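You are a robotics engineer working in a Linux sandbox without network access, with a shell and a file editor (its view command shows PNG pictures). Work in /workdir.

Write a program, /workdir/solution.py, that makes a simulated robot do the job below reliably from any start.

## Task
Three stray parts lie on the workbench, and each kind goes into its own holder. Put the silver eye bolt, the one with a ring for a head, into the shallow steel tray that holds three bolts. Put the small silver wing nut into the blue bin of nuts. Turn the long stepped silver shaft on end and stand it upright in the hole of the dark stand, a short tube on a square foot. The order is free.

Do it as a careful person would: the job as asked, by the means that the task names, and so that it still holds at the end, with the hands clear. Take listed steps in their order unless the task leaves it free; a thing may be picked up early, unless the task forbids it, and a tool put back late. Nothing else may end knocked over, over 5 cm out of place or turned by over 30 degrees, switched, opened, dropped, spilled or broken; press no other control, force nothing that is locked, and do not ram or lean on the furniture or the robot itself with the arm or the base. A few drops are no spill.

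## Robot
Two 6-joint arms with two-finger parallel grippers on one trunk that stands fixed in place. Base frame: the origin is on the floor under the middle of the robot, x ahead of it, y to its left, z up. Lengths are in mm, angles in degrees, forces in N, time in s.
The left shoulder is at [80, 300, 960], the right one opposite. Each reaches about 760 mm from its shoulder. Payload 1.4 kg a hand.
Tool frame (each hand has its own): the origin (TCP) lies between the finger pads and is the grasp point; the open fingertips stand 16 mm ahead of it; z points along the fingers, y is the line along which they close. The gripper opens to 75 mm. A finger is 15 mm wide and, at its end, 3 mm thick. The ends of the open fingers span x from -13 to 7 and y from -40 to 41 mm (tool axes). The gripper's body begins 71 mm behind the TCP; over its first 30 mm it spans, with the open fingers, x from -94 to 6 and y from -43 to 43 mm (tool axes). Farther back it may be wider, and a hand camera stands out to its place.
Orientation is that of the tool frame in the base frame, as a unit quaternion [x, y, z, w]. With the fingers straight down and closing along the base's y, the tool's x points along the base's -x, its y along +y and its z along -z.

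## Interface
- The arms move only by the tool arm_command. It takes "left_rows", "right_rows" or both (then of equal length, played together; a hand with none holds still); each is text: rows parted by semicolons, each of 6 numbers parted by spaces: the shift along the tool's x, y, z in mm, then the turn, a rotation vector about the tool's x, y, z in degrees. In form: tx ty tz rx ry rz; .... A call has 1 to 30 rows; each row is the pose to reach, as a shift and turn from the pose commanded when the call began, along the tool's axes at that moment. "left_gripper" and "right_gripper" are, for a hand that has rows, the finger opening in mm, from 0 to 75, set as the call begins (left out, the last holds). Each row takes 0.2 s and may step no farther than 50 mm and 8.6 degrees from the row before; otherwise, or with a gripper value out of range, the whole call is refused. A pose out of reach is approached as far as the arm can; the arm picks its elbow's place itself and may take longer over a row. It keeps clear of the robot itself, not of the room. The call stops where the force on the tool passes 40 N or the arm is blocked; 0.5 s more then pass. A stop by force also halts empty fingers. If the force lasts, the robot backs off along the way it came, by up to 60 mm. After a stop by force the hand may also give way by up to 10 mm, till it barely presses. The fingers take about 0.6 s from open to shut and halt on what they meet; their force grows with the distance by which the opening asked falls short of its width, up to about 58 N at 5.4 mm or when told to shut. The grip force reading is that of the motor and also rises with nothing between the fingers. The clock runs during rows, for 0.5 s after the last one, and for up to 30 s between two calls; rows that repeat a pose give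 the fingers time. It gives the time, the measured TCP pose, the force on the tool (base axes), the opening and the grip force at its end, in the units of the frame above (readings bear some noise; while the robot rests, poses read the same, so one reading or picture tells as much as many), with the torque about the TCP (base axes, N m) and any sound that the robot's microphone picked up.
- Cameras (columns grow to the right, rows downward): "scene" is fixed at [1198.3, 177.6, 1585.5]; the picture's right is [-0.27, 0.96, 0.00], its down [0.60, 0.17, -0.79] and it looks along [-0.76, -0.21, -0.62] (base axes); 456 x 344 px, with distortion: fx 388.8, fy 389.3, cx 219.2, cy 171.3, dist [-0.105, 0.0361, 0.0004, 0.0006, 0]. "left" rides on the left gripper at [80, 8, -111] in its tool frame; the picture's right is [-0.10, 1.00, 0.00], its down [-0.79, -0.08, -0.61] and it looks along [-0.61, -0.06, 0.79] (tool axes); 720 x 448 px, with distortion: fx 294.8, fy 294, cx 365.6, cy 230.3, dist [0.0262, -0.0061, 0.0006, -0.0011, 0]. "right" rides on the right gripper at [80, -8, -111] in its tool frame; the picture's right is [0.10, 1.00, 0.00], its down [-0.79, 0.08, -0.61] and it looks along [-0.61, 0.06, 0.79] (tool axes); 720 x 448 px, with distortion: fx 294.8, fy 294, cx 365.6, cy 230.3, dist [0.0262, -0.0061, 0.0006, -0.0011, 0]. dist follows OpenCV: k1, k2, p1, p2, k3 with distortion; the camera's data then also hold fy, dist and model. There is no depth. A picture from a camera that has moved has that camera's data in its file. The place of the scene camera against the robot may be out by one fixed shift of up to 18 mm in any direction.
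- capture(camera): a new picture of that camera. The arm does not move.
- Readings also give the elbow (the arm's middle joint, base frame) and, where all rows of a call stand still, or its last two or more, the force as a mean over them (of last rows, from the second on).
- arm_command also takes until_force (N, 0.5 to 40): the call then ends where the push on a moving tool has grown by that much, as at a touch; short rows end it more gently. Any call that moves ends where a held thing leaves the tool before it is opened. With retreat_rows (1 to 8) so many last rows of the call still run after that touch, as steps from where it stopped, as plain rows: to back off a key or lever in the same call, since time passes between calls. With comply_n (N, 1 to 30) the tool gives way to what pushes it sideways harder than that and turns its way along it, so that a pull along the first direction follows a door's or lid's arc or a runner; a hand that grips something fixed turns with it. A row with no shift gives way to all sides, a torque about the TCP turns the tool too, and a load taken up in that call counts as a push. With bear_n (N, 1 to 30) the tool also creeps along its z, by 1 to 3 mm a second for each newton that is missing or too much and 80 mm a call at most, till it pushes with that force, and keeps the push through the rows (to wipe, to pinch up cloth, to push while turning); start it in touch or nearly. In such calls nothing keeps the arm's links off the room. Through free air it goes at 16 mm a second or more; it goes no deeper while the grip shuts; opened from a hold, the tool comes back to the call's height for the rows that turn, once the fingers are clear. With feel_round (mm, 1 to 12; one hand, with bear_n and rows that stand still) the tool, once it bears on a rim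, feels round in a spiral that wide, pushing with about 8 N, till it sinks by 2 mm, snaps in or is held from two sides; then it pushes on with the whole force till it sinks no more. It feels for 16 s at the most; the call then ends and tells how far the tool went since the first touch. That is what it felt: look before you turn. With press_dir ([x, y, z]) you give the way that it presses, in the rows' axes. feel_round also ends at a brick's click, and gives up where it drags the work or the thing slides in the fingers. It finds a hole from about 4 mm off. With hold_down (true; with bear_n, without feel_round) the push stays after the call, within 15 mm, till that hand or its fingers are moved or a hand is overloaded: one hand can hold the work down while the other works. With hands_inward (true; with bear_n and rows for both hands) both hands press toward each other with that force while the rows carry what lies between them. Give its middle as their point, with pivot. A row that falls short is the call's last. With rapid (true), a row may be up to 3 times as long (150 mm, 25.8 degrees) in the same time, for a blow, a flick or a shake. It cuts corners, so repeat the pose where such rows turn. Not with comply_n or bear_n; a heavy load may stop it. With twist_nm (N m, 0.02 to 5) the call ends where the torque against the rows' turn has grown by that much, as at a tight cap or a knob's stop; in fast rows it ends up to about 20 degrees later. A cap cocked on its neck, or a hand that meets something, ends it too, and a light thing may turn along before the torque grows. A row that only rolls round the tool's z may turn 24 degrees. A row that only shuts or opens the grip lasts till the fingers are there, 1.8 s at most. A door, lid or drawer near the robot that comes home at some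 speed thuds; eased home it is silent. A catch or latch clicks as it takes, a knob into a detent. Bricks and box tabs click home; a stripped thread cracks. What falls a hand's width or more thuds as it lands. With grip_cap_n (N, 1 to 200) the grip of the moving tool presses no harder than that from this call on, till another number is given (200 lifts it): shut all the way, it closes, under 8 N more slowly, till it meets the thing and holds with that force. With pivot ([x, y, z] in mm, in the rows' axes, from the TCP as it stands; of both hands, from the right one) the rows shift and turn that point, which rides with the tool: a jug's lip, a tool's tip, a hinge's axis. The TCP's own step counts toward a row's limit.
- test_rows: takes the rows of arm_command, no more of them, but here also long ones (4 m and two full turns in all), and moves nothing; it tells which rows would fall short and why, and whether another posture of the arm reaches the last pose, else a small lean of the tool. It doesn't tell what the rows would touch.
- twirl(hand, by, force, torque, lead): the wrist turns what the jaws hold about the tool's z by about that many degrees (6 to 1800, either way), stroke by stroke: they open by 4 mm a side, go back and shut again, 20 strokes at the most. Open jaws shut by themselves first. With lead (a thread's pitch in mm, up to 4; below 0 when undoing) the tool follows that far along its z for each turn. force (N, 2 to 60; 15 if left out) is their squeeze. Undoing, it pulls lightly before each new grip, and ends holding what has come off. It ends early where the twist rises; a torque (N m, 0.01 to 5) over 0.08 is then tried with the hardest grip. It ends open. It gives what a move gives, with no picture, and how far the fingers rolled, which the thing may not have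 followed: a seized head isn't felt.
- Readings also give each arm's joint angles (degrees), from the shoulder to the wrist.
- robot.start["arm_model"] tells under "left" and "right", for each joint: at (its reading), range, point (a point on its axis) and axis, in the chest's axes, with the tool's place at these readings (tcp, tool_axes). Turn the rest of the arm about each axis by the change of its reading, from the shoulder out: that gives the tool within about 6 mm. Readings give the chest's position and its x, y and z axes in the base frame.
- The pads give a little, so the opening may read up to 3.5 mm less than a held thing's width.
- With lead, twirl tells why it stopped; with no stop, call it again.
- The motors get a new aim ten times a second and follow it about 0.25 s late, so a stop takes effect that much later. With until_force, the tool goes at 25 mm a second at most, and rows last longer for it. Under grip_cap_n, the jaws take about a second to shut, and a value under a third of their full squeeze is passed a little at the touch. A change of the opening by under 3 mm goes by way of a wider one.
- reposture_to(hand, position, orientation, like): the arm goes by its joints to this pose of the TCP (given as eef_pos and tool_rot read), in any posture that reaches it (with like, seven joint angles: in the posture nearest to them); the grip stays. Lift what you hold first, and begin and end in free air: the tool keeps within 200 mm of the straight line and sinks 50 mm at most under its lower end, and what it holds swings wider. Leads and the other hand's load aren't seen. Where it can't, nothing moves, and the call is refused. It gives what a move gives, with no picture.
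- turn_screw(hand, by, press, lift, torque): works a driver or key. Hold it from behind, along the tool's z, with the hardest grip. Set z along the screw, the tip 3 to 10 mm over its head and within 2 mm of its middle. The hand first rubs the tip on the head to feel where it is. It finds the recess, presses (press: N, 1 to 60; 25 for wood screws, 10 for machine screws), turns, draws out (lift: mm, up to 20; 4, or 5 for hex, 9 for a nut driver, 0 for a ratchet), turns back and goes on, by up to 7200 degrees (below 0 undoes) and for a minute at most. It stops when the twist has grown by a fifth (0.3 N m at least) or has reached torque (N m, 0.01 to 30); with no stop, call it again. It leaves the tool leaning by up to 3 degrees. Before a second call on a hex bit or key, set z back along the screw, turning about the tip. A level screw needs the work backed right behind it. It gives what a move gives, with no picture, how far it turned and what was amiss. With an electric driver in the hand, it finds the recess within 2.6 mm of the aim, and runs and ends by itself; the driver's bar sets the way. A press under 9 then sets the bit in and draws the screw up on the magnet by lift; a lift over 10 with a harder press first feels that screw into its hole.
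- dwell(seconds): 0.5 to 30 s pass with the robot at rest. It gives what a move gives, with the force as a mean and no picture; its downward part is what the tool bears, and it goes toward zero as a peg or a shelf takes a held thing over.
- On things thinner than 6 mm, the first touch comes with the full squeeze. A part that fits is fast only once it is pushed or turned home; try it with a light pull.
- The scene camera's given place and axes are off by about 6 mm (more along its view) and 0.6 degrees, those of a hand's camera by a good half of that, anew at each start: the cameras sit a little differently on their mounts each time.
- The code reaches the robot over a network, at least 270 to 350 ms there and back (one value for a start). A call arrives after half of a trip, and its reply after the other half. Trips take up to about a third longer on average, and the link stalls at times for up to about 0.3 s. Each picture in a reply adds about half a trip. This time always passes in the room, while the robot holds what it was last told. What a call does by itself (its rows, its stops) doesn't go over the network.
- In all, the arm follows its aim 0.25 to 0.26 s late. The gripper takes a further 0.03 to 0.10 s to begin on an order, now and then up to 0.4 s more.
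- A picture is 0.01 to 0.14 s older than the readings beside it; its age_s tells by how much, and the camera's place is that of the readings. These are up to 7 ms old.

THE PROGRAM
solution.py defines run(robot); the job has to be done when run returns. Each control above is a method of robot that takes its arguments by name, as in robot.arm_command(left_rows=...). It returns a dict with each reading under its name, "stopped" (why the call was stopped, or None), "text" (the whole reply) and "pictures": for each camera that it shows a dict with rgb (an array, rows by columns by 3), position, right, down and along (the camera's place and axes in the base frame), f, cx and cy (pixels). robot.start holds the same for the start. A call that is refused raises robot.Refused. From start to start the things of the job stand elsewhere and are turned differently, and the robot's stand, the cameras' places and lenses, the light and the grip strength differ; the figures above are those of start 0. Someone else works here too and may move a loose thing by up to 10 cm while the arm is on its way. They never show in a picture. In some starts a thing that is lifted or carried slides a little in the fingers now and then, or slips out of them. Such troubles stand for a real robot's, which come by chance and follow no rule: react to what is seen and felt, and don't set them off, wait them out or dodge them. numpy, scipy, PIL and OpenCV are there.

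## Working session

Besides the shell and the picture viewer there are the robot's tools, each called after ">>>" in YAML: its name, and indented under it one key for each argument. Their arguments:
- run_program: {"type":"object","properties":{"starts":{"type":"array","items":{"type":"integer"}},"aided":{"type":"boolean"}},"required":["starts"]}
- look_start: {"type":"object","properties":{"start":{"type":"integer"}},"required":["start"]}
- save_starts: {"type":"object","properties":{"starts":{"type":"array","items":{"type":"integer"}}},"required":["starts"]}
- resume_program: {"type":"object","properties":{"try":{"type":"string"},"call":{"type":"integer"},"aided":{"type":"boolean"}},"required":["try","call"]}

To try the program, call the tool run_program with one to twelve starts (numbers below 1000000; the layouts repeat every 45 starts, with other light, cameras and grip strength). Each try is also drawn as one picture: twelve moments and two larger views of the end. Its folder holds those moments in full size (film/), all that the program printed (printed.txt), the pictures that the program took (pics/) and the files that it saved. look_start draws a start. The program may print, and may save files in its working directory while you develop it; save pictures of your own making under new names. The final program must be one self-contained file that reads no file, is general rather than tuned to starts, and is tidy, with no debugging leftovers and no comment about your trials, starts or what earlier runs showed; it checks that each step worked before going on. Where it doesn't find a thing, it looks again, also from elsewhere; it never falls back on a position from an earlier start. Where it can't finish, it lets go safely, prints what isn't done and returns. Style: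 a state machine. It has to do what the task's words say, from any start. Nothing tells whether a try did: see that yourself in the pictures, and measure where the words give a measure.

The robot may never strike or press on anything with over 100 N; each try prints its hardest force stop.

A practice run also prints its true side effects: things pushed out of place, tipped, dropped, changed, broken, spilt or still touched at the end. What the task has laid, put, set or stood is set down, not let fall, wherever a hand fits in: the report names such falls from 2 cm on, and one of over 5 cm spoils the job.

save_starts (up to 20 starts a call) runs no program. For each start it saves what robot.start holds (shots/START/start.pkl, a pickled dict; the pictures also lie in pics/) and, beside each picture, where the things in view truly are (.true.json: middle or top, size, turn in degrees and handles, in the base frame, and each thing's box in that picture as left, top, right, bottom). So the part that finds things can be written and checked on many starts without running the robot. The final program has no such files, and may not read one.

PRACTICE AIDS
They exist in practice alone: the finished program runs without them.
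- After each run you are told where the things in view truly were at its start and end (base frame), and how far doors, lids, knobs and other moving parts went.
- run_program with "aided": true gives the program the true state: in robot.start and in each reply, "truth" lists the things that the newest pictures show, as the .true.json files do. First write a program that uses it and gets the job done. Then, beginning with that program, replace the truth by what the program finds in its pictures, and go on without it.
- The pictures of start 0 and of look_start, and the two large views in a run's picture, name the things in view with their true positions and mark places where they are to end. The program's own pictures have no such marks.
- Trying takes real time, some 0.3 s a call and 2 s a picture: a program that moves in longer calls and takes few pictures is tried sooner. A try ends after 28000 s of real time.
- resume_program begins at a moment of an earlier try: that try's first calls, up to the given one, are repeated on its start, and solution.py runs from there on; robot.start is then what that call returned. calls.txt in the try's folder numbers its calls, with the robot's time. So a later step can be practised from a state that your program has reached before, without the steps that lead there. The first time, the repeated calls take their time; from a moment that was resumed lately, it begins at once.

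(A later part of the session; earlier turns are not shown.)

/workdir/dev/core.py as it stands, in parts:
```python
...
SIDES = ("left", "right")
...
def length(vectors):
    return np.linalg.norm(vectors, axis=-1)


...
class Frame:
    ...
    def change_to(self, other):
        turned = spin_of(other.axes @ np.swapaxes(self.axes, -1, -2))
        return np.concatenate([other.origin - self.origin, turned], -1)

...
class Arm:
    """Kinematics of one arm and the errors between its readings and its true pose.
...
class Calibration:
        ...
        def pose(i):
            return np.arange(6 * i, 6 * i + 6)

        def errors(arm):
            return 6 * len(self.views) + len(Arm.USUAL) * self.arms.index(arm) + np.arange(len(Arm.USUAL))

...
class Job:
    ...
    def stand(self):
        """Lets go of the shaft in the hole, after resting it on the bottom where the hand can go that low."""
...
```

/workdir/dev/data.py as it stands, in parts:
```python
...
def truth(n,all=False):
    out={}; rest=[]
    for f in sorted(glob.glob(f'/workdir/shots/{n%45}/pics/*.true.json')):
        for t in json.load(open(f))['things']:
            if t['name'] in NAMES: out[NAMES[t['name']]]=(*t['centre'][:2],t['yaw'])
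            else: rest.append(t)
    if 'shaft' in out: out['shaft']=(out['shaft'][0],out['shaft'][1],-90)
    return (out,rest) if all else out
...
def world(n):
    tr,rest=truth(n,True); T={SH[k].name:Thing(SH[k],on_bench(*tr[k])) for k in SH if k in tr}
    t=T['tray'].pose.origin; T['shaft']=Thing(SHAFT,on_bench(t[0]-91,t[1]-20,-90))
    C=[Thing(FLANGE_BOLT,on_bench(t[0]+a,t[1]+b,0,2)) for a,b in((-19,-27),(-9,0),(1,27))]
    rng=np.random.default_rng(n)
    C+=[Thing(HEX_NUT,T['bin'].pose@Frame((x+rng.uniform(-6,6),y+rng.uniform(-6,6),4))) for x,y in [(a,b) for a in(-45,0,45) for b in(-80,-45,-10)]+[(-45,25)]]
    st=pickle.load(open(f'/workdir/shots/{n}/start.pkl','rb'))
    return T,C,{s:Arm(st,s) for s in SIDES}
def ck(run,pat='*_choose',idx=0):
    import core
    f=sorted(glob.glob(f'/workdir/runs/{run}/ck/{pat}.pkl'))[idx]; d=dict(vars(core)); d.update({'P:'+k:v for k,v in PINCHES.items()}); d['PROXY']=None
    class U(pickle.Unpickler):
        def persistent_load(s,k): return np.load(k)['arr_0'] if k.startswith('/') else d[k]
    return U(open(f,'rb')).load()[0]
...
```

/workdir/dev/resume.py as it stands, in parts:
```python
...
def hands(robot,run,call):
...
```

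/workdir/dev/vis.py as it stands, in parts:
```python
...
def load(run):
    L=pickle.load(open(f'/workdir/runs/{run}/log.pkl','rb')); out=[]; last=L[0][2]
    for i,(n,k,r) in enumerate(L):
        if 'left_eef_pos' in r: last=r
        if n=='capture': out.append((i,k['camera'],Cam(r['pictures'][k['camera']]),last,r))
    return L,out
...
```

```bash
cd /workdir && cat src/30_views.py src/40_things.py
```

```text
# ---------------------------------------------------------------- pictures and calibration

def camera_frame(picture):
    axes = np.array([picture["right"], picture["down"], picture["along"]]).T
    return Frame(picture["position"], spin(spin_of(axes)))


def bench_grid(area, step, height=0.0):
    x, y = np.meshgrid(np.arange(area[0], area[1], step), np.arange(area[2], area[3], step), indexing="ij")
    return np.stack([x, y, np.full(x.shape, BENCH + height)], -1).astype(np.float32)


def meet_bench(camera, rays):
    rays = rays @ np.swapaxes(camera.axes, -1, -2)
    origin = camera.origin[..., None, :]
    return origin + rays * (BENCH - origin[..., 2:]) / rays[..., 2:]


class View:
    """A picture, the pose of its camera, what in it the robot covers and what looks like the bench's wood."""

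    def __init__(self, picture, camera, arm=None, q=None, robot_balls=()):
        self.camera, self.arm, self.q = camera, arm, q
        self.focal = np.array([picture["f"], picture["fy"]], np.float32)
        self.middle = np.array([picture["cx"], picture["cy"]], np.float32)
        self.lens = [float(value) for value in picture["dist"]]
        self.rgb = np.asarray(picture["rgb"], np.uint8)
        self.size = np.array(self.rgb.shape[1::-1])
        self.tied = False
        self.depth = self.robot_depth(robot_balls)
        self.wood = self.find_wood()

    def pixel(self, rays):
        depth = np.maximum(rays[..., 2], 1e-3)
        x, y = rays[..., 0] / depth, rays[..., 1] / depth
        square = np.minimum(x * x + y * y, 3.0)
        k1, k2, p1, p2, k3 = self.lens
        gain = 1 + square * (k1 + square * (k2 + square * k3))
        bent = np.stack([x * gain + 2 * p1 * x * y + p2 * (square + 2 * x * x),
                         y * gain + p1 * (square + 2 * y * y) + 2 * p2 * x * y], -1)
        return np.clip(bent * self.focal + self.middle, -3000, 3000)

    def rays_to(self, points):
        return (points - self.camera.origin.astype(points.dtype)) @ self.camera.axes.astype(points.dtype)

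    def project(self, points):
        return self.pixel(self.rays_to(points))

    def robot_depth(self, robot_balls):
        """How far the robot is at each pixel, in steps of 5 mm; 255 where it is not in the picture."""
        depth = np.full(self.rgb.shape[:2], 255, np.uint8)
        balls = [(ray, radius) for middles, radii in robot_balls for ray, radius in zip(self.rays_to(middles), radii)]
        for ray, radius in sorted(balls, key=lambda ball: -ball[0][2]):
            if ray[2] > max(radius + 10, 0.5 * length(ray)):
                middle = tuple(int(value) for value in self.pixel(ray))
                cv2.circle(depth, middle, int(radius * self.focal[0] / ray[2]) + 2, min(int(ray[2] / 5), 254), -1)
        return cv2.morphologyEx(depth, cv2.MORPH_OPEN, np.ones((9, 9), np.uint8))

    def shows(self, points):
        """Whether points lie in the picture and not behind the robot."""
        rays = self.rays_to(points)
        pixels = self.pixel(rays).astype(int)
        inside = np.clip(pixels, 2, self.size - 3)
        depth = self.depth[inside[..., 1], inside[..., 0]]
        return (rays[..., 2] > 0) & (pixels == inside).all(-1) & ((depth == 255) | (rays[..., 2] / 5 < depth))

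    def sample(self, image, points):
        """Values of an image at a two-dimensional array of points; zero outside the picture."""
        return cv2.remap(image, self.project(points).astype(np.float32), None, cv2.INTER_LINEAR)

    def find_wood(self):
        colour = np.log(blur(self.rgb.astype(np.float32), 1.0) + 8)
        red, green, blue = cv2.split(colour)
        hue = np.dstack([red - green, green - blue, colour.mean(-1)])
        probe = self.sample(hue, bench_grid(AREA, 8)).reshape(-1, 3)
        probe = probe[(probe[:, 0] + probe[:, 1] > 0.12) & (probe[:, 0] < 0.35) & (probe[:, 2] > 4.5)]
        if len(probe) < 20:
            return np.zeros_like(self.depth)
        usual = np.median(probe, 0)
        warmth = hue[..., :2] @ usual[:2] / (usual[:2] @ usual[:2])
        tint = hue[..., :2] @ np.array([usual[1], -usual[0]]) / length(usual[:2])
        wood = (warmth > 0.5) & (warmth < 1.8) & (abs(tint) < 0.06) & (hue[..., 2] > usual[2] - 0.9)
        wood = cv2.morphologyEx(wood.astype(np.uint8), cv2.MORPH_CLOSE, np.ones((3, 3), np.uint8))
        wood = cv2.morphologyEx(wood, cv2.MORPH_OPEN, np.ones((7, 7), np.uint8))
        return cv2.erode(wood, np.ones((5, 5), np.uint8), borderValue=0)

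    def grain(self, step, sigma):
        """The wood's grain as seen from straight above, and where it is seen."""
        points = bench_grid(AREA, step)
        *colours, wood = cv2.split(self.sample(np.dstack([self.rgb, self.wood]).astype(np.float32), points))
        grey = np.log(sum(colours) / 3 + 8)
        seen = ((wood > 0.99) & (self.camera.origin[2] - BENCH > 0.25 * length(self.rays_to(points))))
        seen = seen.astype(np.float32)
        fine, coarse = (blur(grey * seen, s / step) / (blur(seen, s / step) + 1e-4) for s in (sigma, 4 * sigma))
        return np.tanh((fine - coarse) / 0.04) * seen, seen


def match_patches(first, second, step, half, reach):
    """Bench points of the first grain picture and where they show in the second."""
    (grain, seen), (other, other_seen) = first, second
    half, reach = int(half / step), int(reach / step)
    other = cv2.copyMakeBorder(other, reach, reach, reach, reach, cv2.BORDER_CONSTANT, value=0) + 1e-4
    box = (2 * half + 1, 2 * half + 1)
    usable = (cv2.blur(seen, box) > 0.65) & (cv2.blur(other_seen, box) > 0.4)
    places = [(i, j) for i in range(half, grain.shape[0] - half, int(18 / step))
              for j in range(half, grain.shape[1] - half, int(18 / step)) if usable[i, j]]
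    found = []
    for i, j in places[::len(places) // 160 + 1]:
        window = other[i - half:i + half + 2 * reach + 1, j - half:j + half + 2 * reach + 1]
        score = cv2.matchTemplate(window, grain[i - half:i + half + 1, j - half:j + half + 1], cv2.TM_CCORR_NORMED)
        u, v = np.unravel_index(score.argmax(), score.shape)
        if score[u, v] > 0.4 and 0 < u < 2 * reach and 0 < v < 2 * reach:
            du, dv = ((c - a) / (4 * b - 2 * a - 2 * c + 1e-9) for a, b, c in (score[u - 1:u + 2, v], score[u, v - 1:v + 2]))
            found.append((i, j, i + u + du - reach, j + v + dv - reach))
    found = np.array(found, float).reshape(-1, 2, 2) * step + (AREA[0], AREA[2])
    return found[:, 0].copy(), found[:, 1].copy()


def tie(view, other, reach):
    """Rays of two views that meet the same bench points, or None if the grain does not match."""
    view = copy.copy(view)
    guess = view.camera
    for step, sigma, half, reach, tolerance in ((2, 2.0, 30, reach, 5.0), (1, 1.5, 20, 10, 2.0), (1, 1.2, 16, 4, 1.2)):
        here, there = match_patches(view.grain(step, sigma), other.grain(step, sigma), step, half, reach)
        if len(here) < 10:
            return None
        if step > 1:
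            agree = cv2.estimateAffine2D(here, there, ransacReprojThreshold=tolerance)[1]
        else:
            agree = cv2.findHomography(here, there, cv2.RANSAC, tolerance)[1]
        if agree is None or agree.sum() < 10:
            return None
        here, there = (np.c_[points, np.full(len(points), BENCH)][agree.ravel() > 0] for points in (here, there))
        rays = view.rays_to(here)

        def misfit(change):
            return np.r_[(meet_bench(guess.nudged(change), rays) - there).ravel() * 2 / tolerance,
                         change / (15, 15, 15, 5, 5, 5)]

        view.camera = guess.nudged(least_squares(misfit, np.zeros(6), loss="soft_l1", max_nfev=15).x)
    return (rays, other.rays_to(there)) if len(rays) >= 15 and agree.mean() > 0.5 else None


FINGERTIPS = np.array([[3.7, -39.6, 16.0], [3.7, 39.6, 16.0]])


def find_fingertips(views):
    """Pixels of the two open fingertips: the tops of what stays dark in all of a hand's pictures."""
    brightest = np.max([blur(view.rgb.max(-1).astype(np.float32), 0.6) for view in views], 0)
    expected = views[0].pixel(views[0].arm.camera.inverse().place(FINGERTIPS))
    tips = []
    for u, v in expected.astype(int):
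        window = cv2.resize(brightest[v - 25:v + 45, u - 35:u + 35], None, fx=4, fy=4)
        dark = (window < 1.3 * np.percentile(window, 12) + 22).astype(np.uint8)
        count, labels = cv2.connectedComponents(cv2.morphologyEx(dark, cv2.MORPH_OPEN, np.ones((7, 7), np.uint8)))
        if not labels[-1].any():
            return None
        rows, columns = np.nonzero(labels == 1 + np.bincount(labels[-1])[1:].argmax())
        depth = (rows - rows.min()) / 4
        if not (20 < np.sum(depth < 6) / 16 < 55 and 170 < np.sum(depth < 20) / 16 < 330):
            return None
        tips.append(((columns[depth < 1.5].mean() - 1.5) / 4 + u - 35, (rows.min() - 1.5) / 4 + v - 25))
    apart = np.diff(tips - expected, axis=0)[0]
    return np.array(tips) if abs(apart[0]) < 10 and abs(apart[1]) < 3.5 else None


class Calibration:
    """Adjusts all camera poses and the arms' errors together, so that the grain agrees."""

    def __init__(self, arms, scene):
        self.arms = list(arms)
        self.scene, self.scene_given = scene, scene.camera
        self.views = [scene]
        self.ties = []

    def add(self, view, fingers_open):
        """Ties a hand's picture to the scene camera's and to those that overlap it most."""
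        seen = view.grain(4, 4)[1]
        earlier = sorted(self.views[1:], key=lambda other: -np.sum(seen * other.seen))
        view.seen, view.fingers_open = seen, fingers_open
        settled = sum(other.arm is view.arm for other in earlier) > 1
        for other in earlier[:2] + ([] if settled else [self.scene]):
            rays = tie(view, other, 24 if settled else 70)
            if rays is not None:
                self.ties.append((len(self.views), self.views.index(other), *rays))
                view.tied = True
        if view.tied:
            self.views.append(view)
            own = [other for other in self.views if other.arm is view.arm and other.fingers_open]
            tips = find_fingertips(own) if own and fingers_open else None
            if tips is not None:
                view.arm.fingertips = tips
            self.adjust()

    def adjust(self):
        count = len(self.views)
        size = len(Arm.USUAL)
        for _ in range(4):
            normal = np.zeros((6 * count + 2 * size,) * 2)
            pull = np.zeros(len(normal))
            for misfit, index, robust in self.terms():
                now = misfit(np.zeros(len(index)))
                slope = np.array([misfit(step) - now for step in np.eye(len(index)) * 1e-3]) * 1e3
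                weighted = slope / np.sqrt(1 + (now * robust) ** 2)
                normal[np.ix_(index, index)] += weighted @ slope.T
                pull[index] -= weighted @ now
            change = np.linalg.solve(normal, pull)
            for view, step in zip(self.views, change[:6 * count].reshape(-1, 6)):
                view.camera = view.camera.nudged(step)
            for arm, step in zip(self.arms, change[6 * count:].reshape(2, -1)):
                arm.errors = arm.errors + step
            if abs(change).max() < 0.3:
                break

    def terms(self):
        """Each misfit as a function of a change, the change's place among all, and its robustness."""
        def pose(i):
            return np.arange(6 * i, 6 * i + 6)

        def errors(arm):
            return 6 * len(self.views) + len(Arm.USUAL) * self.arms.index(arm) + np.arange(len(Arm.USUAL))

        for i, j, rays, other_rays in self.ties:
            def grain(change):
                first, second = self.views[i].camera.nudged(change[:6]), self.views[j].camera.nudged(change[6:])
                here, there = meet_bench(first, rays), meet_bench(second, other_rays)
                far = np.hypot(length(here - first.origin), length(there - second.origin))
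                return ((here - there)[:, :2] / (0.002 * far[:, None])).ravel()
            yield grain, np.r_[pose(i), pose(j)], 2.0

        for i, view in enumerate(self.views[1:], 1):
            def carried(change):
                now = view.arm.errors + change[6:]
                camera = view.arm.true_tool(view.q, now) @ view.arm.seat(now)
                return camera.change_to(view.camera.nudged(change[:6])) / (0.9, 0.9, 0.7, 0.12, 0.12, 0.12)
            yield carried, np.r_[pose(i), errors(view.arm)], 0.5

        def fixed(change):
            return self.scene_given.change_to(self.scene.camera.nudged(change)) / (12, 12, 12, 0.6, 0.6, 0.6)
        yield fixed, pose(0), 0.0

        for arm in self.arms:
            def usual(change):
                misfit = (arm.errors + change - Arm.USUAL) / Arm.SPREAD
                if arm.fingertips is None:
                    return misfit
                view = next(view for view in self.views if view.arm is arm)
                tips = view.pixel(arm.seat(arm.errors + change).inverse().place(FINGERTIPS))
                return np.r_[misfit, (tips - arm.fingertips).ravel() / 0.6]
            yield usual, errors(arm), 0.0
# ---------------------------------------------------------------- finding things

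SEARCHED = (430, 920, -500, 420)
BLURS = (3.5, 1.6, 0.7)


@dataclass(eq=False)
class Thing:
    shape: Shape
    pose: Frame
    match: float = 0.0
    views: tuple = ()

    @property
    def centre(self):
        return self.pose.place(np.array([self.shape.centre], float))[..., 0, :]

    @property
    def balls(self):
        return self.pose.place(self.shape.balls[:, :3]), self.shape.balls[:, 3]

    def at(self, frame):
        """The thing, whose pose is given in a frame, in the base frame."""
        return Thing(self.shape, frame @ self.pose)

    def distance(self, points):
        return self.shape.distance((points - self.pose.origin) @ self.pose.axes)

    def beside(self, points):
        """Signed distance of points from the thing as seen from above."""
        return self.distance(points * (1, 1, 0) + (0, 0, BENCH + self.shape.levels[0][1]))

    def hides(self, points, eye):
        return self.shape.hides(*((place - self.pose.origin) @ self.pose.axes for place in (points, eye)))


@lru_cache(maxsize=10)
def materials(view):
    """For each pixel: how unlike the bench it is, and how like each colour of the things."""
    colour = np.log(blur(view.rgb.astype(np.float32), 0.7) + 8)
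    tone = np.dstack([colour.mean(-1), colour[..., 0] - colour[..., 2], np.ones(view.wood.shape, np.float32)])
    known = cv2.resize(tone * view.wood[..., None], None, fx=0.25, fy=0.25, interpolation=cv2.INTER_AREA)
    bench = cv2.resize(blur(known, 7) + 1e-3 * known.mean((0, 1)) + 1e-9, tuple(view.size))
    darker, cooler = (bench[..., i] / bench[..., 2] - tone[..., i] for i in (0, 1))
    glare = cv2.morphologyEx((view.rgb.min(-1) > 215).astype(np.uint8), cv2.MORPH_OPEN, np.ones((7, 7), np.uint8))
    strange = np.clip(np.hypot(darker / 0.4, cooler / 0.2) * 1.5 - 0.5, 0, 1) * (1 - glare)
    strange = cv2.morphologyEx(strange, cv2.MORPH_CLOSE, np.ones((3, 3), np.uint8))
    blue = np.clip((-tone[..., 1] - 0.25) / 0.2, 0, 1)
    grey = (1 - blue) * np.clip((0.2 + cooler) / 0.15, 0, 1)
    images = {"strange": strange, "blue": blue, "steel": grey * np.clip((1.9 - darker) / 0.5, 0, 1),
              "dark": grey * np.clip((darker - 0.5) / 0.3, 0, 1)}
    return {name: (1 + 254 * image).astype(np.uint8) * (view.depth == 255) for name, image in images.items()}


@lru_cache(maxsize=10)
def edge_fields(view):
    """The picture's edges as unit vectors of twice their normal's angle, for each of BLURS."""
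    colour = np.log(blur(view.rgb.astype(np.float32), 0.7) + 12)
    tone = np.dstack([colour.mean(-1), colour[..., 0] - colour[..., 2]])
    across, down = cv2.Sobel(tone, -1, 1, 0, scale=1 / 8), cv2.Sobel(tone, -1, 0, 1, scale=1 / 8)
    field = np.dstack([(across ** 2 - down ** 2).sum(-1), (2 * across * down).sum(-1)])
    field /= cv2.dilate(length(field), np.ones((3, 3), np.uint8))[..., None] + 0.04 ** 2
    return [(np.tanh(blur(field, sigma) * max(1, 0.7 * sigma)) * 127).astype(np.int8) for sigma in BLURS]


def contour(thing, view, others=()):
    """The points of a thing's outline that a view sees, in the thing's frame; their normals; the share seen."""
    eye = (view.camera.origin - thing.pose.origin) @ thing.pose.axes
    places, along, radius = np.split(thing.shape.outline, [3, 6], 1)
    normal = np.cross(along, places - eye)
    points = places + normal / length(normal)[:, None] * radius
    facing = ~thing.shape.hides(points, eye)
    points, along = points[facing], along[facing]
    placed = thing.pose.place(points)
    shown = view.shows(placed)
    for other in others:
        shown &= ~other.hides(placed, view.camera.origin)
    step = view.project(thing.pose.place(points + along)[shown]) - view.project(placed[shown])
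    angle = 2 * np.arctan2(step[:, 0], -step[:, 1])
    return points[shown], np.stack([np.cos(angle), np.sin(angle)], -1) * length(step)[:, None], shown.mean()


def slide(pose, change):
    """A pose moved in the plane of the bench by x, y and yaw."""
    return Frame(pose.origin + change * (1, 1, 0), turn(2, change[..., 2]) @ pose.axes)


def fit(thing, views, others=(), stages=(0, 1, 2), move=slide, spread=None):
    """Moves a thing till its outline lies on the edges in the views; match tells how well it does in the best two."""
    views = tuple(view for view in views if contour(thing, view, others)[2] > 0.3)
    spread = np.array([6, 6, 480 / max(thing.shape.reach, 30)] if spread is None else spread)
    count = len(spread)
    for stage in stages:
        probes = move(thing.pose, np.vstack([np.zeros(count), np.eye(count)]))
        terms = []
        for view in views:
            points, normals = contour(thing, view, others)[:2]
            pixels = view.project(probes.place(points)).astype(np.float32).reshape(count + 1, -1)
            if len(points) > 5:
                field = edge_fields(view)[stage].astype(np.float32)
                terms.append((field, pixels[0], pixels[1:] - pixels[0], normals.ravel().astype(np.float32) / 127))
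        if not terms:
            return Thing(thing.shape, thing.pose)
        sizes = np.array([length(term[3].reshape(-1, 2)).sum() * 127 for term in terms])

        def responses(changes):
            return np.array([
                cv2.remap(field, (start + changes.astype(np.float32) @ slope).reshape(len(changes), -1, 2), None,
                          cv2.INTER_LINEAR).reshape(len(changes), -1) @ normals for field, start, slope, normals in terms])

        def cost(changes):
            return 0.002 * ((changes / spread) ** 2).sum(-1) - responses(changes).sum(0) / sizes.sum()

        tries = np.stack(table(*[np.linspace(-1, 1, 5 if count == 3 else 3)] * count), -1) * spread / 2.5 ** stage
        change = evolve(cost, tries, spread / 2.5 ** stage / 2, count, 4, 15)[0]
        match = np.sort(responses(change[None])[:, 0] / sizes)[-2:].mean()
        thing = Thing(thing.shape, move(thing.pose, change), float(match), views)
    return thing


def lean(pose, change):
    """The upright shaft's pose, shifted by x, y and z and leant about its foot."""
    change = np.concatenate([change, 0 * change[..., :1]], -1)
    return (pose @ SHAFT_FOOT).nudged(change) @ SHAFT_FOOT.inverse()


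def fit_upright(shaft, views):
    return fit(shaft, views, (), (0, 1, 2), lean, (5, 5, 5, 2, 2))


def fit_held(held, tool, views, shifts, angles):
    """The best match for a part that may have slid along the tool's x and z and turned about its y."""
    def slip(pose, change):
        x, z, angle = np.moveaxis(change, -1, 0)
        return tool @ Frame(np.stack([x, 0 * x, z], -1), turn(1, angle)) @ tool.inverse() @ pose

    starts = [Thing(held.shape, slip(tool @ held.pose, change)) for change in np.stack(table(shifts, 0, angles), -1)]
    found = sorted((fit(part, views, (), (0,), slip, (8, 8, 6)) for part in starts), key=lambda part: -part.match)
    return max((fit(part, views, (), (1, 2), slip, (8, 8, 6)) for part in found[:4]), key=lambda part: part.match)


def anchored(view, thing):
    """A copy of a view whose camera is moved so that it sees a thing exactly at its known place."""
    view = copy.copy(view)
    view.camera = thing.pose @ fit(thing, [view], (), (1, 2)).pose.inverse() @ view.camera
    return view


def candidates(shape, views, others, area, count=16):
    """Places where no view sees wood through a thing but some do around it, each with its score."""
    step = 3.0 if shape.reach > 60 else 2.0
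    reach = np.arange(-int(shape.reach / step) - 5, int(shape.reach / step) + 6) * step
    yaws = np.arange(0, shape.period, np.clip(600 / shape.reach, 6, 20))
    points = bench_grid(area, step)
    score = np.zeros((len(yaws),) + points.shape[:2], np.float32)
    for level, section in shape.levels:
        points[..., 2] = BENCH + level
        strange, colour = (np.array([view.sample(materials(view)[name], points) for view in views])
                           for name in ("strange", shape.colour))
        solid = (strange.sum(0, np.float32) / 255 / np.maximum((strange > 0).sum(0, np.float32), 1)) ** 2
        free = np.ones_like(solid)
        for other in others:
            free *= other.beside(points) > 3
        body, around = solid * colour.max(0) / 255 * free, solid * free
        for sheet, yaw in zip(score, yaws):
            x, y = np.meshgrid(reach, reach, indexing="ij")
            gap = shape.distance(np.stack([x, y, np.full_like(x, section)], -1) @ turn(2, yaw))
            inside, band = gap <= 0, (gap > 2) & (gap < 9)
            sheet += cv2.filter2D(body, -1, inside / inside.sum(), borderType=cv2.BORDER_CONSTANT)
            sheet -= cv2.filter2D(around, -1, band / band.sum())
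    found = []
    for _ in range(count):
        k, i, j = np.unravel_index(score.argmax(), score.shape)
        if score[k, i, j] < 0.15 * len(shape.levels):
            break
        found.append((Thing(shape, on_bench(*points[i, j, :2], yaws[k])), score[k, i, j] / len(shape.levels)))
        alike = abs((yaws - yaws[k] + shape.period / 2) % shape.period - shape.period / 2) < 25
        near = int(max(8, shape.reach / 5) / step)
        score[alike, max(i - near, 0):i + near + 1, max(j - near, 0):j + near + 1] = 0
    return found


def find(shapes, views, others, area, bench=None):
    """The best match for a thing in an area, clear of the others and, if that is known, on the bench; or None."""
    def ranked(found):
        found = [(thing, score) for thing, score in found
                 if all(np.mean(other.beside(thing.balls[0]) < 0) < 0.15 for other in others)
                 and (bench is None or bench.margin(thing.centre[None, None]) > 0)]
        return sorted(found, key=lambda pair: -pair[0].match - 0.3 * pair[1])

    found = ranked((fit(thing, views, (), (0, 1)), score)
                   for shape in shapes for thing, score in candidates(shape, views, others, area))
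    found = ranked((fit(thing, views, others, (1, 2)), score) for thing, score in found[:4])
    return found[0][0] if found and found[0][0].match > found[0][0].shape.least_match else None


def scan(shape, box, views, count):
    """The best matches for a shape on the floor of the tray or bin, found by trying it all over."""
    x, y = table(*[np.arange(11 - half, half - 9, 3) for half in box.shape.floor[:2]])
    yaws = np.arange(0, shape.period, np.clip(450 / shape.reach, 10, 20))
    poses = box.pose @ Frame(np.c_[x, y, x * 0 + box.shape.floor[2]], turn(2, yaws)[:, None])
    middles = Thing(shape, poses[0]).centre
    views = [view for view in views if view.arm is not None]
    score, weight = np.zeros(poses.origin.shape[:2]), 0.3
    for view in views:
        seen = view.shows(middles) & ~box.hides(middles, view.camera.origin)
        if seen.any():
            field = edge_fields(view)[1].astype(np.float32) / 127
            seen = seen * 250 / length(view.camera.origin - box.pose.origin)
            weight += seen
            typical = np.flatnonzero(seen)[length(middles[seen > 0] - middles[seen > 0].mean(0)).argmin()]
            for sheet, row in zip(score, poses):
                points, normals = contour(Thing(shape, row[typical]), view)[:2]
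                if len(points) > 5:
                    sheet += (view.sample(field, row.place(points)) * normals).sum((1, 2)) / length(normals).sum() * seen
    places, radii = Thing(shape, box.pose.inverse() @ poses).balls
    score *= (abs(places[..., :2]) + radii[:, None] < box.shape.floor[:2]).all((-1, -2)) / weight
    found = []
    while len(found) < count and score.max() > 0.05:
        best = np.unravel_index(score.argmax(), score.shape)
        found.append(fit(Thing(shape, poses[best]), views, [box], (1, 2)))
        score[:, Thing(shape, poses[best]).distance(middles) < 9] = 0
    return sorted(found, key=lambda thing: -thing.match)


def contents(box, views):
    shape, most = CONTENTS[box.shape]
    return [thing for thing in scan(shape, box, views, most + 3)[:most] if thing.match > shape.least_match]


class Bench:
    """How far each place is from the bench's edge and from things of no known shape."""

    STEP = 4

    def __init__(self, views, things):
        points = bench_grid(SEARCHED, self.STEP)
        strange = np.array([view.sample(materials(view)["strange"], points) for view in views])
        for image, view in zip(strange, views):
            for thing in things:
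                image[thing.hides(points, view.camera.origin)] = 0
        free = ((strange > 0) & (strange < 128)).sum(0) >= np.maximum(0.4 * (strange > 0).sum(0), 1)
        for thing in things:
            free |= thing.beside(points) < 14
        free = cv2.morphologyEx(free.astype(np.uint8), cv2.MORPH_CLOSE, np.ones((5, 5), np.uint8))
        free = cv2.copyMakeBorder(free, 1, 1, 1, 1, cv2.BORDER_CONSTANT, value=0)
        inner, outer = (cv2.distanceTransform(mask, cv2.DIST_L2, 5) for mask in (free, 1 - free))
        self.room = (inner - outer) * self.STEP

    def margin(self, points):
        cells = ((points[..., 1::-1] - SEARCHED[2::-2]) / self.STEP + 1).astype(np.float32)
        return cv2.remap(self.room, cells, None, cv2.INTER_LINEAR, borderMode=cv2.BORDER_REPLICATE)
```

```bash
cd /workdir && ls runs/015_start17 runs/015_start17/film runs/015_start17/pics | head -60; dev/py - <<E
from data import *
print('n  stand(dist L/R)   bin(x,y,yaw,dist)')
for n in range(40):
    t=truth(n); st=pickle.load(open(f'/workdir/shots/{n}/start.pkl','rb')); A=[Arm(st,s) for s in SIDES]
    s=np.array(t['stand']); b=np.array(t['bin'])
    print(n, s.round(), [int(length(s[:2]-a.base[:2])) for a in A], b.round(), int(min(length(b[:2]-a.base[:2]) for a in A)), np.array(t['tray']).round()[:2], A[0].base.round())
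print(A[0].links,A[0].offset,A[0].hand,A[0].limits)
E
```

```text
runs/015_start17:
calls.log
calls.txt
ck
film
film.png
log.pkl
pics
printed.txt
solution.py

runs/015_start17/film:
00_0s.png
01_65s.png
02_120s.png
03_180s.png
04_298s.png
05_461s.png
06_597s.png
07_753s.png
08_906s.png
09_1077s.png
10_1161s.png
11_1351s.png

runs/015_start17/pics:
000_left.json
000_left.png
000_right.json
000_right.png
000_scene.json
000_scene.png
005_left.json
005_left.png
007_left.json
007_left.png
010_left.json
010_left.png
013_left.json
013_left.png
017_right.json
017_right.png
020_right.json
020_right.png
023_right.json
023_right.png
026_right.json
026_right.png
029_scene.json
029_scene.png
030_scene.json
030_scene.png
031_scene.json
031_scene.png
034_right.json
034_right.png
038_right.json
038_right.png
042_left.json
042_left.png
n  stand(dist L/R)   bin(x,y,yaw,dist)
0 [726. 101. -78.] [695, 777] [ 623. -147. -101.] 583 [620. 250.] [ 60. 300. 960.]
1 [742.  44.  59.] [728, 763] [ 605. -234.  -92.] 548 [620. 200.] [ 60. 300. 960.]
2 [772.  76. 173.] [746, 805] [ 658. -201.  -38.] 606 [620. 200.] [ 60. 300. 960.]
3 [ 721.  -25. -143.] [736, 715] [ 618. -296. -173.] 558 [670. 150.] [ 60. 300. 960.]
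4 [ 703.  -12. -127.] [714, 704] [ 664. -163.  -91.] 619 [670. 200.] [ 60. 300. 960.]
5 [723.  46. -71.] [710, 747] [ 604. -188.   43.] 555 [620. 200.] [ 60. 300. 960.]
6 [719. 104. -96.] [687, 773] [ 599. -153.  -51.] 558 [620. 250.] [ 60. 300. 960.]
7 [754.  73. 151.] [730, 787] [ 595. -201.   58.] 543 [620. 250.] [ 60. 300. 960.]
8 [722.  11. -97.] [722, 731] [ 647. -254.  -23.] 588 [620. 150.] [ 60. 300. 960.]
9 [725. -23. -58.] [739, 720] [ 648. -285. -161.] 588 [670. 150.] [ 60. 300. 960.]
10 [703.  65.  97.] [684, 739] [ 627. -162.   91.] 583 [620. 200.] [ 60. 300. 960.]
11 [790.  76. 165.] [763, 820] [ 581. -230.  123.] 525 [620. 200.] [ 60. 300. 960.]
12 [744. 100.  26.] [712, 792] [ 600. -124.  -99.] 567 [620. 250.] [ 60. 300. 960.]
13 [666. 106.  90.] [636, 729] [ 628. -168.  -72.] 582 [620. 250.] [ 60. 300. 960.]
14 [769.  29. -58.] [759, 781] [ 649. -219.  -37.] 594 [620. 200.] [ 60. 300. 960.]
15 [ 708.    1. -159.] [713, 714] [ 580. -300.  119.] 519 [620. 150.] [ 60. 300. 960.]
16 [750.  75. -69.] [725, 785] [ 647. -255.   75.] 588 [670. 200.] [ 60. 300. 960.]
17 [778.  63. -92.] [755, 804] [ 696. -117.  178.] 661 [620. 250.] [ 60. 300. 960.]
18 [ 763.   78. -111.] [737, 798] [ 594. -153.   99.] 553 [620. 200.] [ 60. 300. 960.]
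19 [760. -27. 167.] [772, 751] [ 621. -214.  116.] 567 [620. 250.] [ 60. 300. 960.]
20 [655.  87. -93.] [631, 709] [ 603. -206.  137.] 550 [620. 250.] [ 60. 300. 960.]
21 [787.  75. -86.] [760, 818] [ 588. -254. -104.] 530 [620. 200.] [ 60. 300. 960.]
22 [718. 140. -82.] [677, 791] [ 669. -104.  -76.] 639 [670. 250.] [ 60. 300. 960.]
23 [ 744.   27. -151.] [736, 758] [ 669. -151.  -84.] 626 [670. 200.] [ 60. 300. 960.]
24 [757.  91. 167.] [727, 799] [ 649. -140.  104.] 610 [620. 200.] [ 60. 300. 960.]
25 [744.  40. -40.] [731, 763] [ 585. -180.   -3.] 538 [620. 200.] [ 60. 300. 960.]
26 [ 701.   70. -129.] [680, 740] [ 735. -139. -174.] 693 [670. 200.] [ 60. 300. 960.]
27 [679.  75. 115.] [658, 723] [ 687. -212. -178.] 632 [670. 200.] [ 60. 300. 960.]
28 [802. 140.  78.] [759, 862] [ 659. -187.   78.] 609 [620. 250.] [ 60. 300. 960.]
29 [709.  35. 154.] [700, 730] [ 705. -212. -111.] 650 [670. 200.] [ 60. 300. 960.]
30 [750.  94. 107.] [719, 794] [632. -61.  81.] 619 [670. 250.] [ 60. 300. 960.]
31 [781.  99. -83.] [748, 824] [ 643. -162.  149.] 599 [620. 250.] [ 60. 300. 960.]
32 [ 801.   71. -157.] [775, 828] [ 577. -146.  -67.] 539 [620. 200.] [ 60. 300. 960.]
33 [ 728.   42. -107.] [716, 750] [ 654. -199. -133.] 602 [620. 200.] [ 60. 300. 960.]
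34 [728.  64. -71.] [708, 760] [ 572. -222.   26.] 517 [620. 200.] [ 60. 300. 960.]
35 [ 753.  120. -144.] [715, 810] [ 636. -129.  -87.] 600 [620. 250.] [ 60. 300. 960.]
36 [ 710.   91. -146.] [682, 758] [ 592. -159. -133.] 550 [620. 250.] [ 60. 300. 960.]
37 [742.  36. 159.] [731, 760] [ 673. -148.   -1.] 631 [620. 200.] [ 60. 300. 960.]
38 [630.  83. -84.] [609, 686] [ 651. -190.   71.] 601 [620. 200.] [ 60. 300. 960.]
39 [738.  54. 176.] [721, 764] [ 661. -198.   -1.] 609 [620. 200.] [ 60. 300. 960.]
[264.  252.3  73.9] 20.000249998437518 [ 43.9   0.1 166.3] [[-148.   173. ]
 [ -88.   118. ]
 [   0.   161.3]
 [ -74.2  101.8]
 [ -88.7   87.3]
 [-118.   118. ]]
```

```bash
cd /workdir && W=230 dev/lg 015_start3 | awk '/STATE plan shaft/{f=1} f' | sed -n 1,95p
```

```text
> STATE plan shaft
#79 capture scene cpu 7.7
> confirm tray <690.7 150.2 860 y1 m0.40 v5> <689.3 149.3 860 y1 m0.30 v1> 1.94
> confirm bin <639.1 -297.6 860 y-173 m0.48 v5> <637.1 -297.4 860 y-172 m0.47 v1> 3.03
> direct left None inf
> shift left [60.5 -0.6 38.7 9.6 0. -29.9 12.3 9.8] 3.89
> STATE approach shaft
#80 r n 18 {'g': 75.0} cpu 7.9 pos [364.5, -332.5, 1074.6] w 75.0 0.1
#81 l n 18 {'g': 75.0} pos [577.0, 93.7, 943.5] w 74.8 0.0
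#82 capture left
> confirm shaft <599.4 127.9 876 y-89 m0.29 v5> <601.5 124.8 876 y-91 m0.29 v1> 4.88
> STATE grasp shaft
#83 l n 2 {'g': 42.0} cpu 2.5 pos [576.5, 93.9, 921.7] w 42.0 0.0
#84 l n 5 pos [581.2, 83.9, 909.5] w 42.0 0.1
#85 l n 3 pos [583.2, 78.5, 891.9] w 42.0 0.2
#86 l n 2 pos [583.6, 78.5, 891.5] w 42.0 0.0
> near [-0.6 -0. -1.8 0.2 0.5 0.2]
#87 l n 5 pos [584.3, 73.9, 876.4] w 42.0 0.2
> touch 2 1.46 [-0.3 -0.1 -3.1 0.5 0.9 0.2]
#88 l n 5 {'g': 0.0} pos [585.5, 73.1, 874.9] w 25.4 53.1 |shaft 579 130 876 y0 t90
> width 25.40
> STATE drag shaft
#89 l n 2 pos [586.6, 73.3, 875.3] w 25.4 53.1
#90 l n 9 pos [574.0, 84.3, 872.5] w 25.3 53.1 |tray 671 150 874 y0 t0 |shaft 562 138 876 y8 t90
> drag [-10.2 2.8 0.9 0.6 3.4 1.4]
#91 l n 2 pos [570.2, 85.2, 872.8] w 25.3 53.4 |shaft 559 139 876 y4 t90
> drag [-6.4 1.9 0.6 0.4 3. 0.8]
#92 l n 2 pos [565.2, 88.3, 872.9] w 25.3 52.7 |shaft 553 142 876 y4 t90
> drag [-1.4 -1.2 0.5 0.4 3.2 0.1]
> STATE let_lie shaft
#93 l n 2 pos [565.5, 88.6, 872.4] w 25.3 52.6
#94 l n 5 {'g': 29.3} pos [565.5, 88.4, 872.4] w 29.1 0.0 |shaft 554 142 876 y-81 t90
#95 l n 5 {'g': 42.0} pos [565.9, 88.6, 872.8] w 42.2 0.0
#96 l n 9 pos [553.7, 109.8, 935.4] w 42.2 0.1
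#97 capture left
> peek left [562.3 128.4 1042.6] 7.16
#98 l n 27 {'g': 75.0} cpu 3.0 pos [546.9, 132.9, 1028.5] w 75.0 0.0
#99 capture left
> lies <574.0 139.8 876 y-79 m0.33 v2>
> STATE plan shaft
#100 capture scene cpu 1.9
> confirm tray <690.7 150.4 860 y1 m0.41 v5> <690.7 150.5 860 y1 m0.38 v1> 0.20
> confirm bin <639.0 -297.9 860 y-173 m0.48 v5> <636.6 -298.7 860 y-172 m0.50 v1> 2.72
> confirm stand <741.9 -24.6 860 y37 m0.49 v5> <740.7 -25.7 860 y38 m0.41 v1> 2.70
> direct left [1. 179. -5.3 -2.7 4. 157.1 -7.5] 0.56
> STATE approach shaft
#101 l n 9 {'g': 75.0} cpu 1.9 pos [554.9, 144.8, 945.3] w 75.0 0.1
#102 capture left
> confirm shaft <574.0 140.1 876 y-79 m0.33 v2> <573.3 139.5 876 y-80 m0.29 v1> 1.54
> STATE grasp shaft
#103 l n 2 {'g': 46.0} cpu 2.5 pos [554.9, 145.1, 941.6] w 46.1 0.1
#104 l n 5 pos [554.1, 144.6, 911.5] w 46.1 0.0
#105 l n 3 pos [556.9, 143.6, 893.9] w 46.1 0.0
#106 l n 2 pos [557.0, 143.4, 894.0] w 46.1 0.2
> near [-0.9 0.2 -0.9 0.2 0.3 0. ]
#107 l n 5 pos [556.9, 143.5, 877.9] w 46.1 0.2
> touch 2 -0.64 [-0.4 -0.4 -1.2 0.1 0.2 -0.1]
#108 l n 5 {'g': 0.0} pos [557.1, 143.2, 877.9] w 32.4 52.7 |shaft 554 142 876 y9 t90
> width 32.40
> STATE lift shaft
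#109 l n 3 pos [557.9, 143.0, 879.0] w 32.0 52.5 |shaft 554 142 876 y10 t90
#110 l n 9 pos [553.0, 144.4, 923.0] w 32.0 53.1 |shaft 550 141 922 y-13 t92
> STATE raise_shaft shaft
> stand [157.2 -6.8] 0.10
#111 l n 6 pos [580.7, 121.8, 943.9] w 32.0 53.1 |shaft 577 120 945 y-10 t91
#112 p pos [589.9, 113.9, 949.8] w 32.0 52.8 |shaft 586 113 951 y-10 t90
#113 p pos [599.9, 105.7, 953.7] w 32.0 52.6 |shaft 595 105 955 y-10 t87
#114 p pos [609.1, 96.6, 956.8] w 32.0 52.7 |shaft 604 96 959 y-11 t85
#115 p pos [618.7, 89.0, 961.2] w 32.0 53.3 |shaft 614 88 964 y-11 t81
#116 p pos [627.7, 83.0, 964.6] w 32.0 52.4 |shaft 622 82 968 y-11 t78
#117 p pos [635.6, 74.7, 969.0] w 32.0 52.8 |shaft 629 74 973 y-12 t74
#118 p pos [644.3, 67.1, 971.4] w 32.0 52.8 |shaft 637 66 976 y-12 t69
#119 p pos [654.1, 60.0, 975.8] w 32.0 53.2 |shaft 646 59 982 y-13 t65
#120 p pos [661.1, 53.7, 979.6] w 32.0 52.7 |shaft 653 53 984 y-14 t60
#121 p pos [668.0, 45.8, 986.9] w 32.0 53.6 |shaft 658 46 992 y-15 t55
#122 p pos [676.2, 39.0, 997.1] w 32.0 52.7 |shaft 665 39 1004 y-15 t50
#123 p pos [683.0, 32.3, 999.2] w 32.0 53.2 |shaft 670 33 1004 y-16 t45
#124 p pos [690.2, 25.7, 1005.0] w 32.0 53.1 |shaft 677 26 1017 y-17 t39
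#125 p pos [699.6, 17.5, 1016.2] w 32.0 52.7 |shaft 684 19 1025 y-18 t33
#126 p pos [703.9, 13.0, 1021.3] w 32.0 52.8 |shaft 687 15 1030 y-19 t28
#127 p pos [709.5, 6.4, 1028.9] w 32.0 52.8 |shaft 693 8 1042 y-20 t22
#128 p pos [714.7, 0.6, 1032.7] w 32.0 52.9 |shaft 696 3 1045 y-21 t16
#129 p pos [718.5, -6.3, 1047.8] w 32.0 52.6 |shaft 698 -3 1057 y-21 t11
#130 p pos [722.8, -10.4, 1065.6] w 32.0 52.8 |shaft 701 -7 1074 y-22 t5
#131 p pos [725.0, -16.5, 1078.8] w 32.0 52.9 |shaft 703 -12 1088 y-23 t4
#132 p pos [727.8, -17.6, 1072.6] w 32.0 52.9 |shaft 707 -14 1081 y-23 t4
#133 p pos [730.2, -18.9, 1048.3] w 32.0 52.5 |shaft 707 -15 1056 y-23 t2
#134 p pos [730.5, -19.3, 1044.1] w 32.0 52.8 |shaft 707 -15 1053 y-23 t2
#135 p pos [732.4, -21.3, 1028.1] w 32.0 53.0 |shaft 709 -16 1032 y-23 t0
#136 p pos [733.2, -22.8, 1022.5] w 32.0 53.0 |shaft 710 -18 1031 y-23 t1
#137 p pos [732.7, -22.1, 1018.3] w 32.0 52.7 |shaft 709 -17 1018 y-23 t1
#138 p pos [734.1, -23.3, 995.3] w 32.0 52.8 |shaft 714 -20 1005 y-23 t1
#139 p pos [732.9, -22.7, 996.1] w 32.0 52.6 |shaft 713 -20 1005 y-23 t1
#140 p pos [732.7, -22.7, 987.5] w 32.0 53.3 |shaft 714 -20 1011 y-23 t1
> STATE sight shaft
```

```bash
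cd /workdir; ls dev; ls runs
```

```text
__pycache__
ba.py
cm.py
config.py
core.py
data.py
ed.py
ex.py
f.py
kin.py
lg
meas.py
mont.py
pl.py
proxy.py
py
reg.py
resume.py
rs
smoke.py
st
sync.py
tail.py
vis.py
003_start0
004_start0
004_start4
005_start0
005_start13
005_start4
006_start0
007_start0
008_start0
008_start1
008_start2
008_start3
008_start4
008_start5
008_start6
008_start7
009_start0
009_start1
010_start0
011_start0
012_start0
012_start1
012_start2
013_start0
013_start1
013_start2
014_start0
014_start1
014_start19
014_start32
015_start11
015_start17
015_start19
015_start26
015_start3
015_start32
```

```bash
cd /workdir && dev/py - <<E
from data import *
for run in sorted(os.listdir('runs')):
    if not glob.glob(f'runs/{run}/ck/*_choose.pkl'): continue
    n=int(run.split('start')[1])
    try: j=ck(run)
    except Exception as e: print(run,'ERR',str(e)[:50]); continue
    t=truth(n); T=j.world.things
    d=[(T[k].pose.origin[:2]-t[k][:2]) for k in ('stand','tray','bin') if k in T]
    print(run,*d,'scene',j.world.calibration.scene_given.change_to(j.world.calibration.scene.camera),'L',j.hands[0].arm.errors[:12],'R',j.hands[1].arm.errors[:12])
E
```

```text
013_start0 [ 3.4 -8.1] [ 5.3 -6.8] [ 0.4 -5.8] scene [ -6.2 -13.4 -14.1  -0.5   0.4  -0.8] L [-0.6 -0.7 -0.1 -2.5  0.6  0.9  0.5  0.3  0.2 -3.2 -0.3 -1. ] R [-0.2  0.  -0.1  1.4  0.8 -0.4  0.6  0.2  0.2  3.4  0.7  0.3]
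013_start1 [-0.3  4.9] [0.3 4.3] [1.1 5.3] scene [19.1 12.6 -1.9  0.3 -0.2  0.4] L [-0.3 -0.2 -0.1  0.8 -1.9  3.1  0.6  0.3  0.2  1.6 -2.3 -0. ] R [ 0.5 -0.7 -0.  -1.3 -0.3 -1.   0.5  0.3  0.2 -2.1  2.  -1.1]
013_start2 [-1.5 -3.5] [ 0.5 -3.3] [-2.1 -2.1] scene [-10.7  -3.4 -14.5   0.4  -0.3  -0.3] L [ 0.  -0.3 -0.   0.4  1.3  0.6  0.5  0.3  0.2  0.6 -0.2 -0.4] R [ 0.2 -0.4  0.1  0.3  1.6  2.   0.6  0.3  0.2 -0.3  0.3 -1. ]
014_start0 [ 3.  -8.3] [ 4.9 -7.1] [ 0.4 -5.9] scene [ -7.4 -13.3 -14.7  -0.6   0.4  -0.7] L [-0.7 -0.7 -0.1 -2.4  0.6  0.8  0.5  0.3  0.2 -3.3 -0.5 -1. ] R [-0.2  0.1 -0.1  1.4  0.8 -0.5  0.7  0.2  0.2  3.5  0.8  0.5]
014_start1 [-0.1  5.1] [0.4 4.5] [1.2 5.6] scene [19.5 12.7 -2.4  0.3 -0.2  0.4] L [-0.3 -0.2 -0.1  0.8 -2.1  3.1  0.6  0.3  0.2  1.6 -2.4 -0. ] R [ 0.5 -0.6 -0.  -1.4 -0.3 -1.1  0.6  0.3  0.2 -2.1  2.  -0.9]
014_start19 [5.1 2.3] [3.8 1.6] [7.1 3.1] scene [-0.9 -2.5 -9.7  0.1  0.5  0.1] L [-0.3 -0.5 -0.2 -0.8 -0.6  2.7  0.6  0.2  0.2  0.4 -1.1 -0.1] R [ 0.4 -0.6 -0.1 -1.6  1.2  2.7  0.5  0.3  0.2 -0.4  1.2 -0.3]
014_start32 [  9.2 -15.2] [12.7 -9.2] [ 1.1 -8.7] scene [ -0.8  -4.8 -17.9   0.6  -0.   -1.5] L [-1.3 -1.5 -0.2 -5.4 -0.9  1.1  0.4  0.3  0.2 -6.5 -2.1 -3. ] R [-0.7  0.5 -0.2  2.3  0.8 -2.1  0.7  0.2  0.2  6.5  2.2  2. ]
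015_start11 [-2.  -8.5] [-1.6 -7. ] [-3.2 -5.1] scene [ -1.7 -15.3 -11.9   0.7  -0.1  -0.6] L [-0.4 -0.6 -0.1 -0.8  0.5 -2.3  0.6  0.3  0.2 -2.5 -0.6 -0.7] R [-0.1 -0.1  0.   1.8  1.  -1.6  0.6  0.3  0.2  2.5  1.   0.2]
015_start17 [11.8 -6.9] [15.3 -5.2] [ 9.6 -3.3] scene [ 18.7  -6.3 -11.3  -0.3  -0.3  -0.3] L [-0.9 -1.  -0.2 -5.8  0.1  1.5  0.5  0.3  0.2 -5.3  0.5 -1.7] R [-0.7  0.2 -0.2 -0.3 -1.3  3.5  0.7  0.2  0.2  4.7 -0.3  1. ]
015_start19 [5.5 1.3] [4.4 0.7] [7.7 2.1] scene [ 0.7 -2.5 -9.4  0.1  0.5  0.1] L [-0.3 -0.4 -0.1 -0.9 -0.6  2.7  0.5  0.2  0.2  0.4 -1.4 -0.1] R [ 0.4 -0.5 -0.2 -1.5  1.3  2.6  0.5  0.2  0.2 -0.4  1.4 -0.1]
015_start26 [-6.2 -1.7] [-5.2 -1.7] [-6.  -0.4] scene [ -3.9   2.5 -12.    0.8   0.3   0.8] L [ 0.4  0.1  0.   2.5  1.5  0.5  0.6  0.3  0.2  3.2 -0.4  0.6] R [ 0.5 -0.7  0.1  0.3  1.3 -0.1  0.5  0.3  0.3 -3.1  0.3 -1.4]
015_start3 [16.2  1.2] [14.3  0.5] [18.9  2.2] scene [18.7 -8.5 -2.8 -0.1 -0.   0.2] L [-0.1 -0.7 -0.3 -3.7 -0.5 -0.1  0.5  0.2  0.2 -0.1  0.3 -0.2] R [-0.2 -0.3 -0.2 -4.8 -0.6  4.3  0.6  0.3  0.2 -0.4 -0.1 -0.3]
015_start32 [  8.7 -16. ] [12.9 -9.8] [ 2.7 -9.2] scene [ -0.9  -3.  -17.3   0.5   0.1  -1.7] L [-1.3 -1.5 -0.1 -5.4 -0.6  1.3  0.4  0.3  0.2 -6.4 -2.1 -2.9] R [-0.7  0.5 -0.2  2.4  0.8 -1.9  0.7  0.2  0.2  6.5  2.2  1.8]
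```

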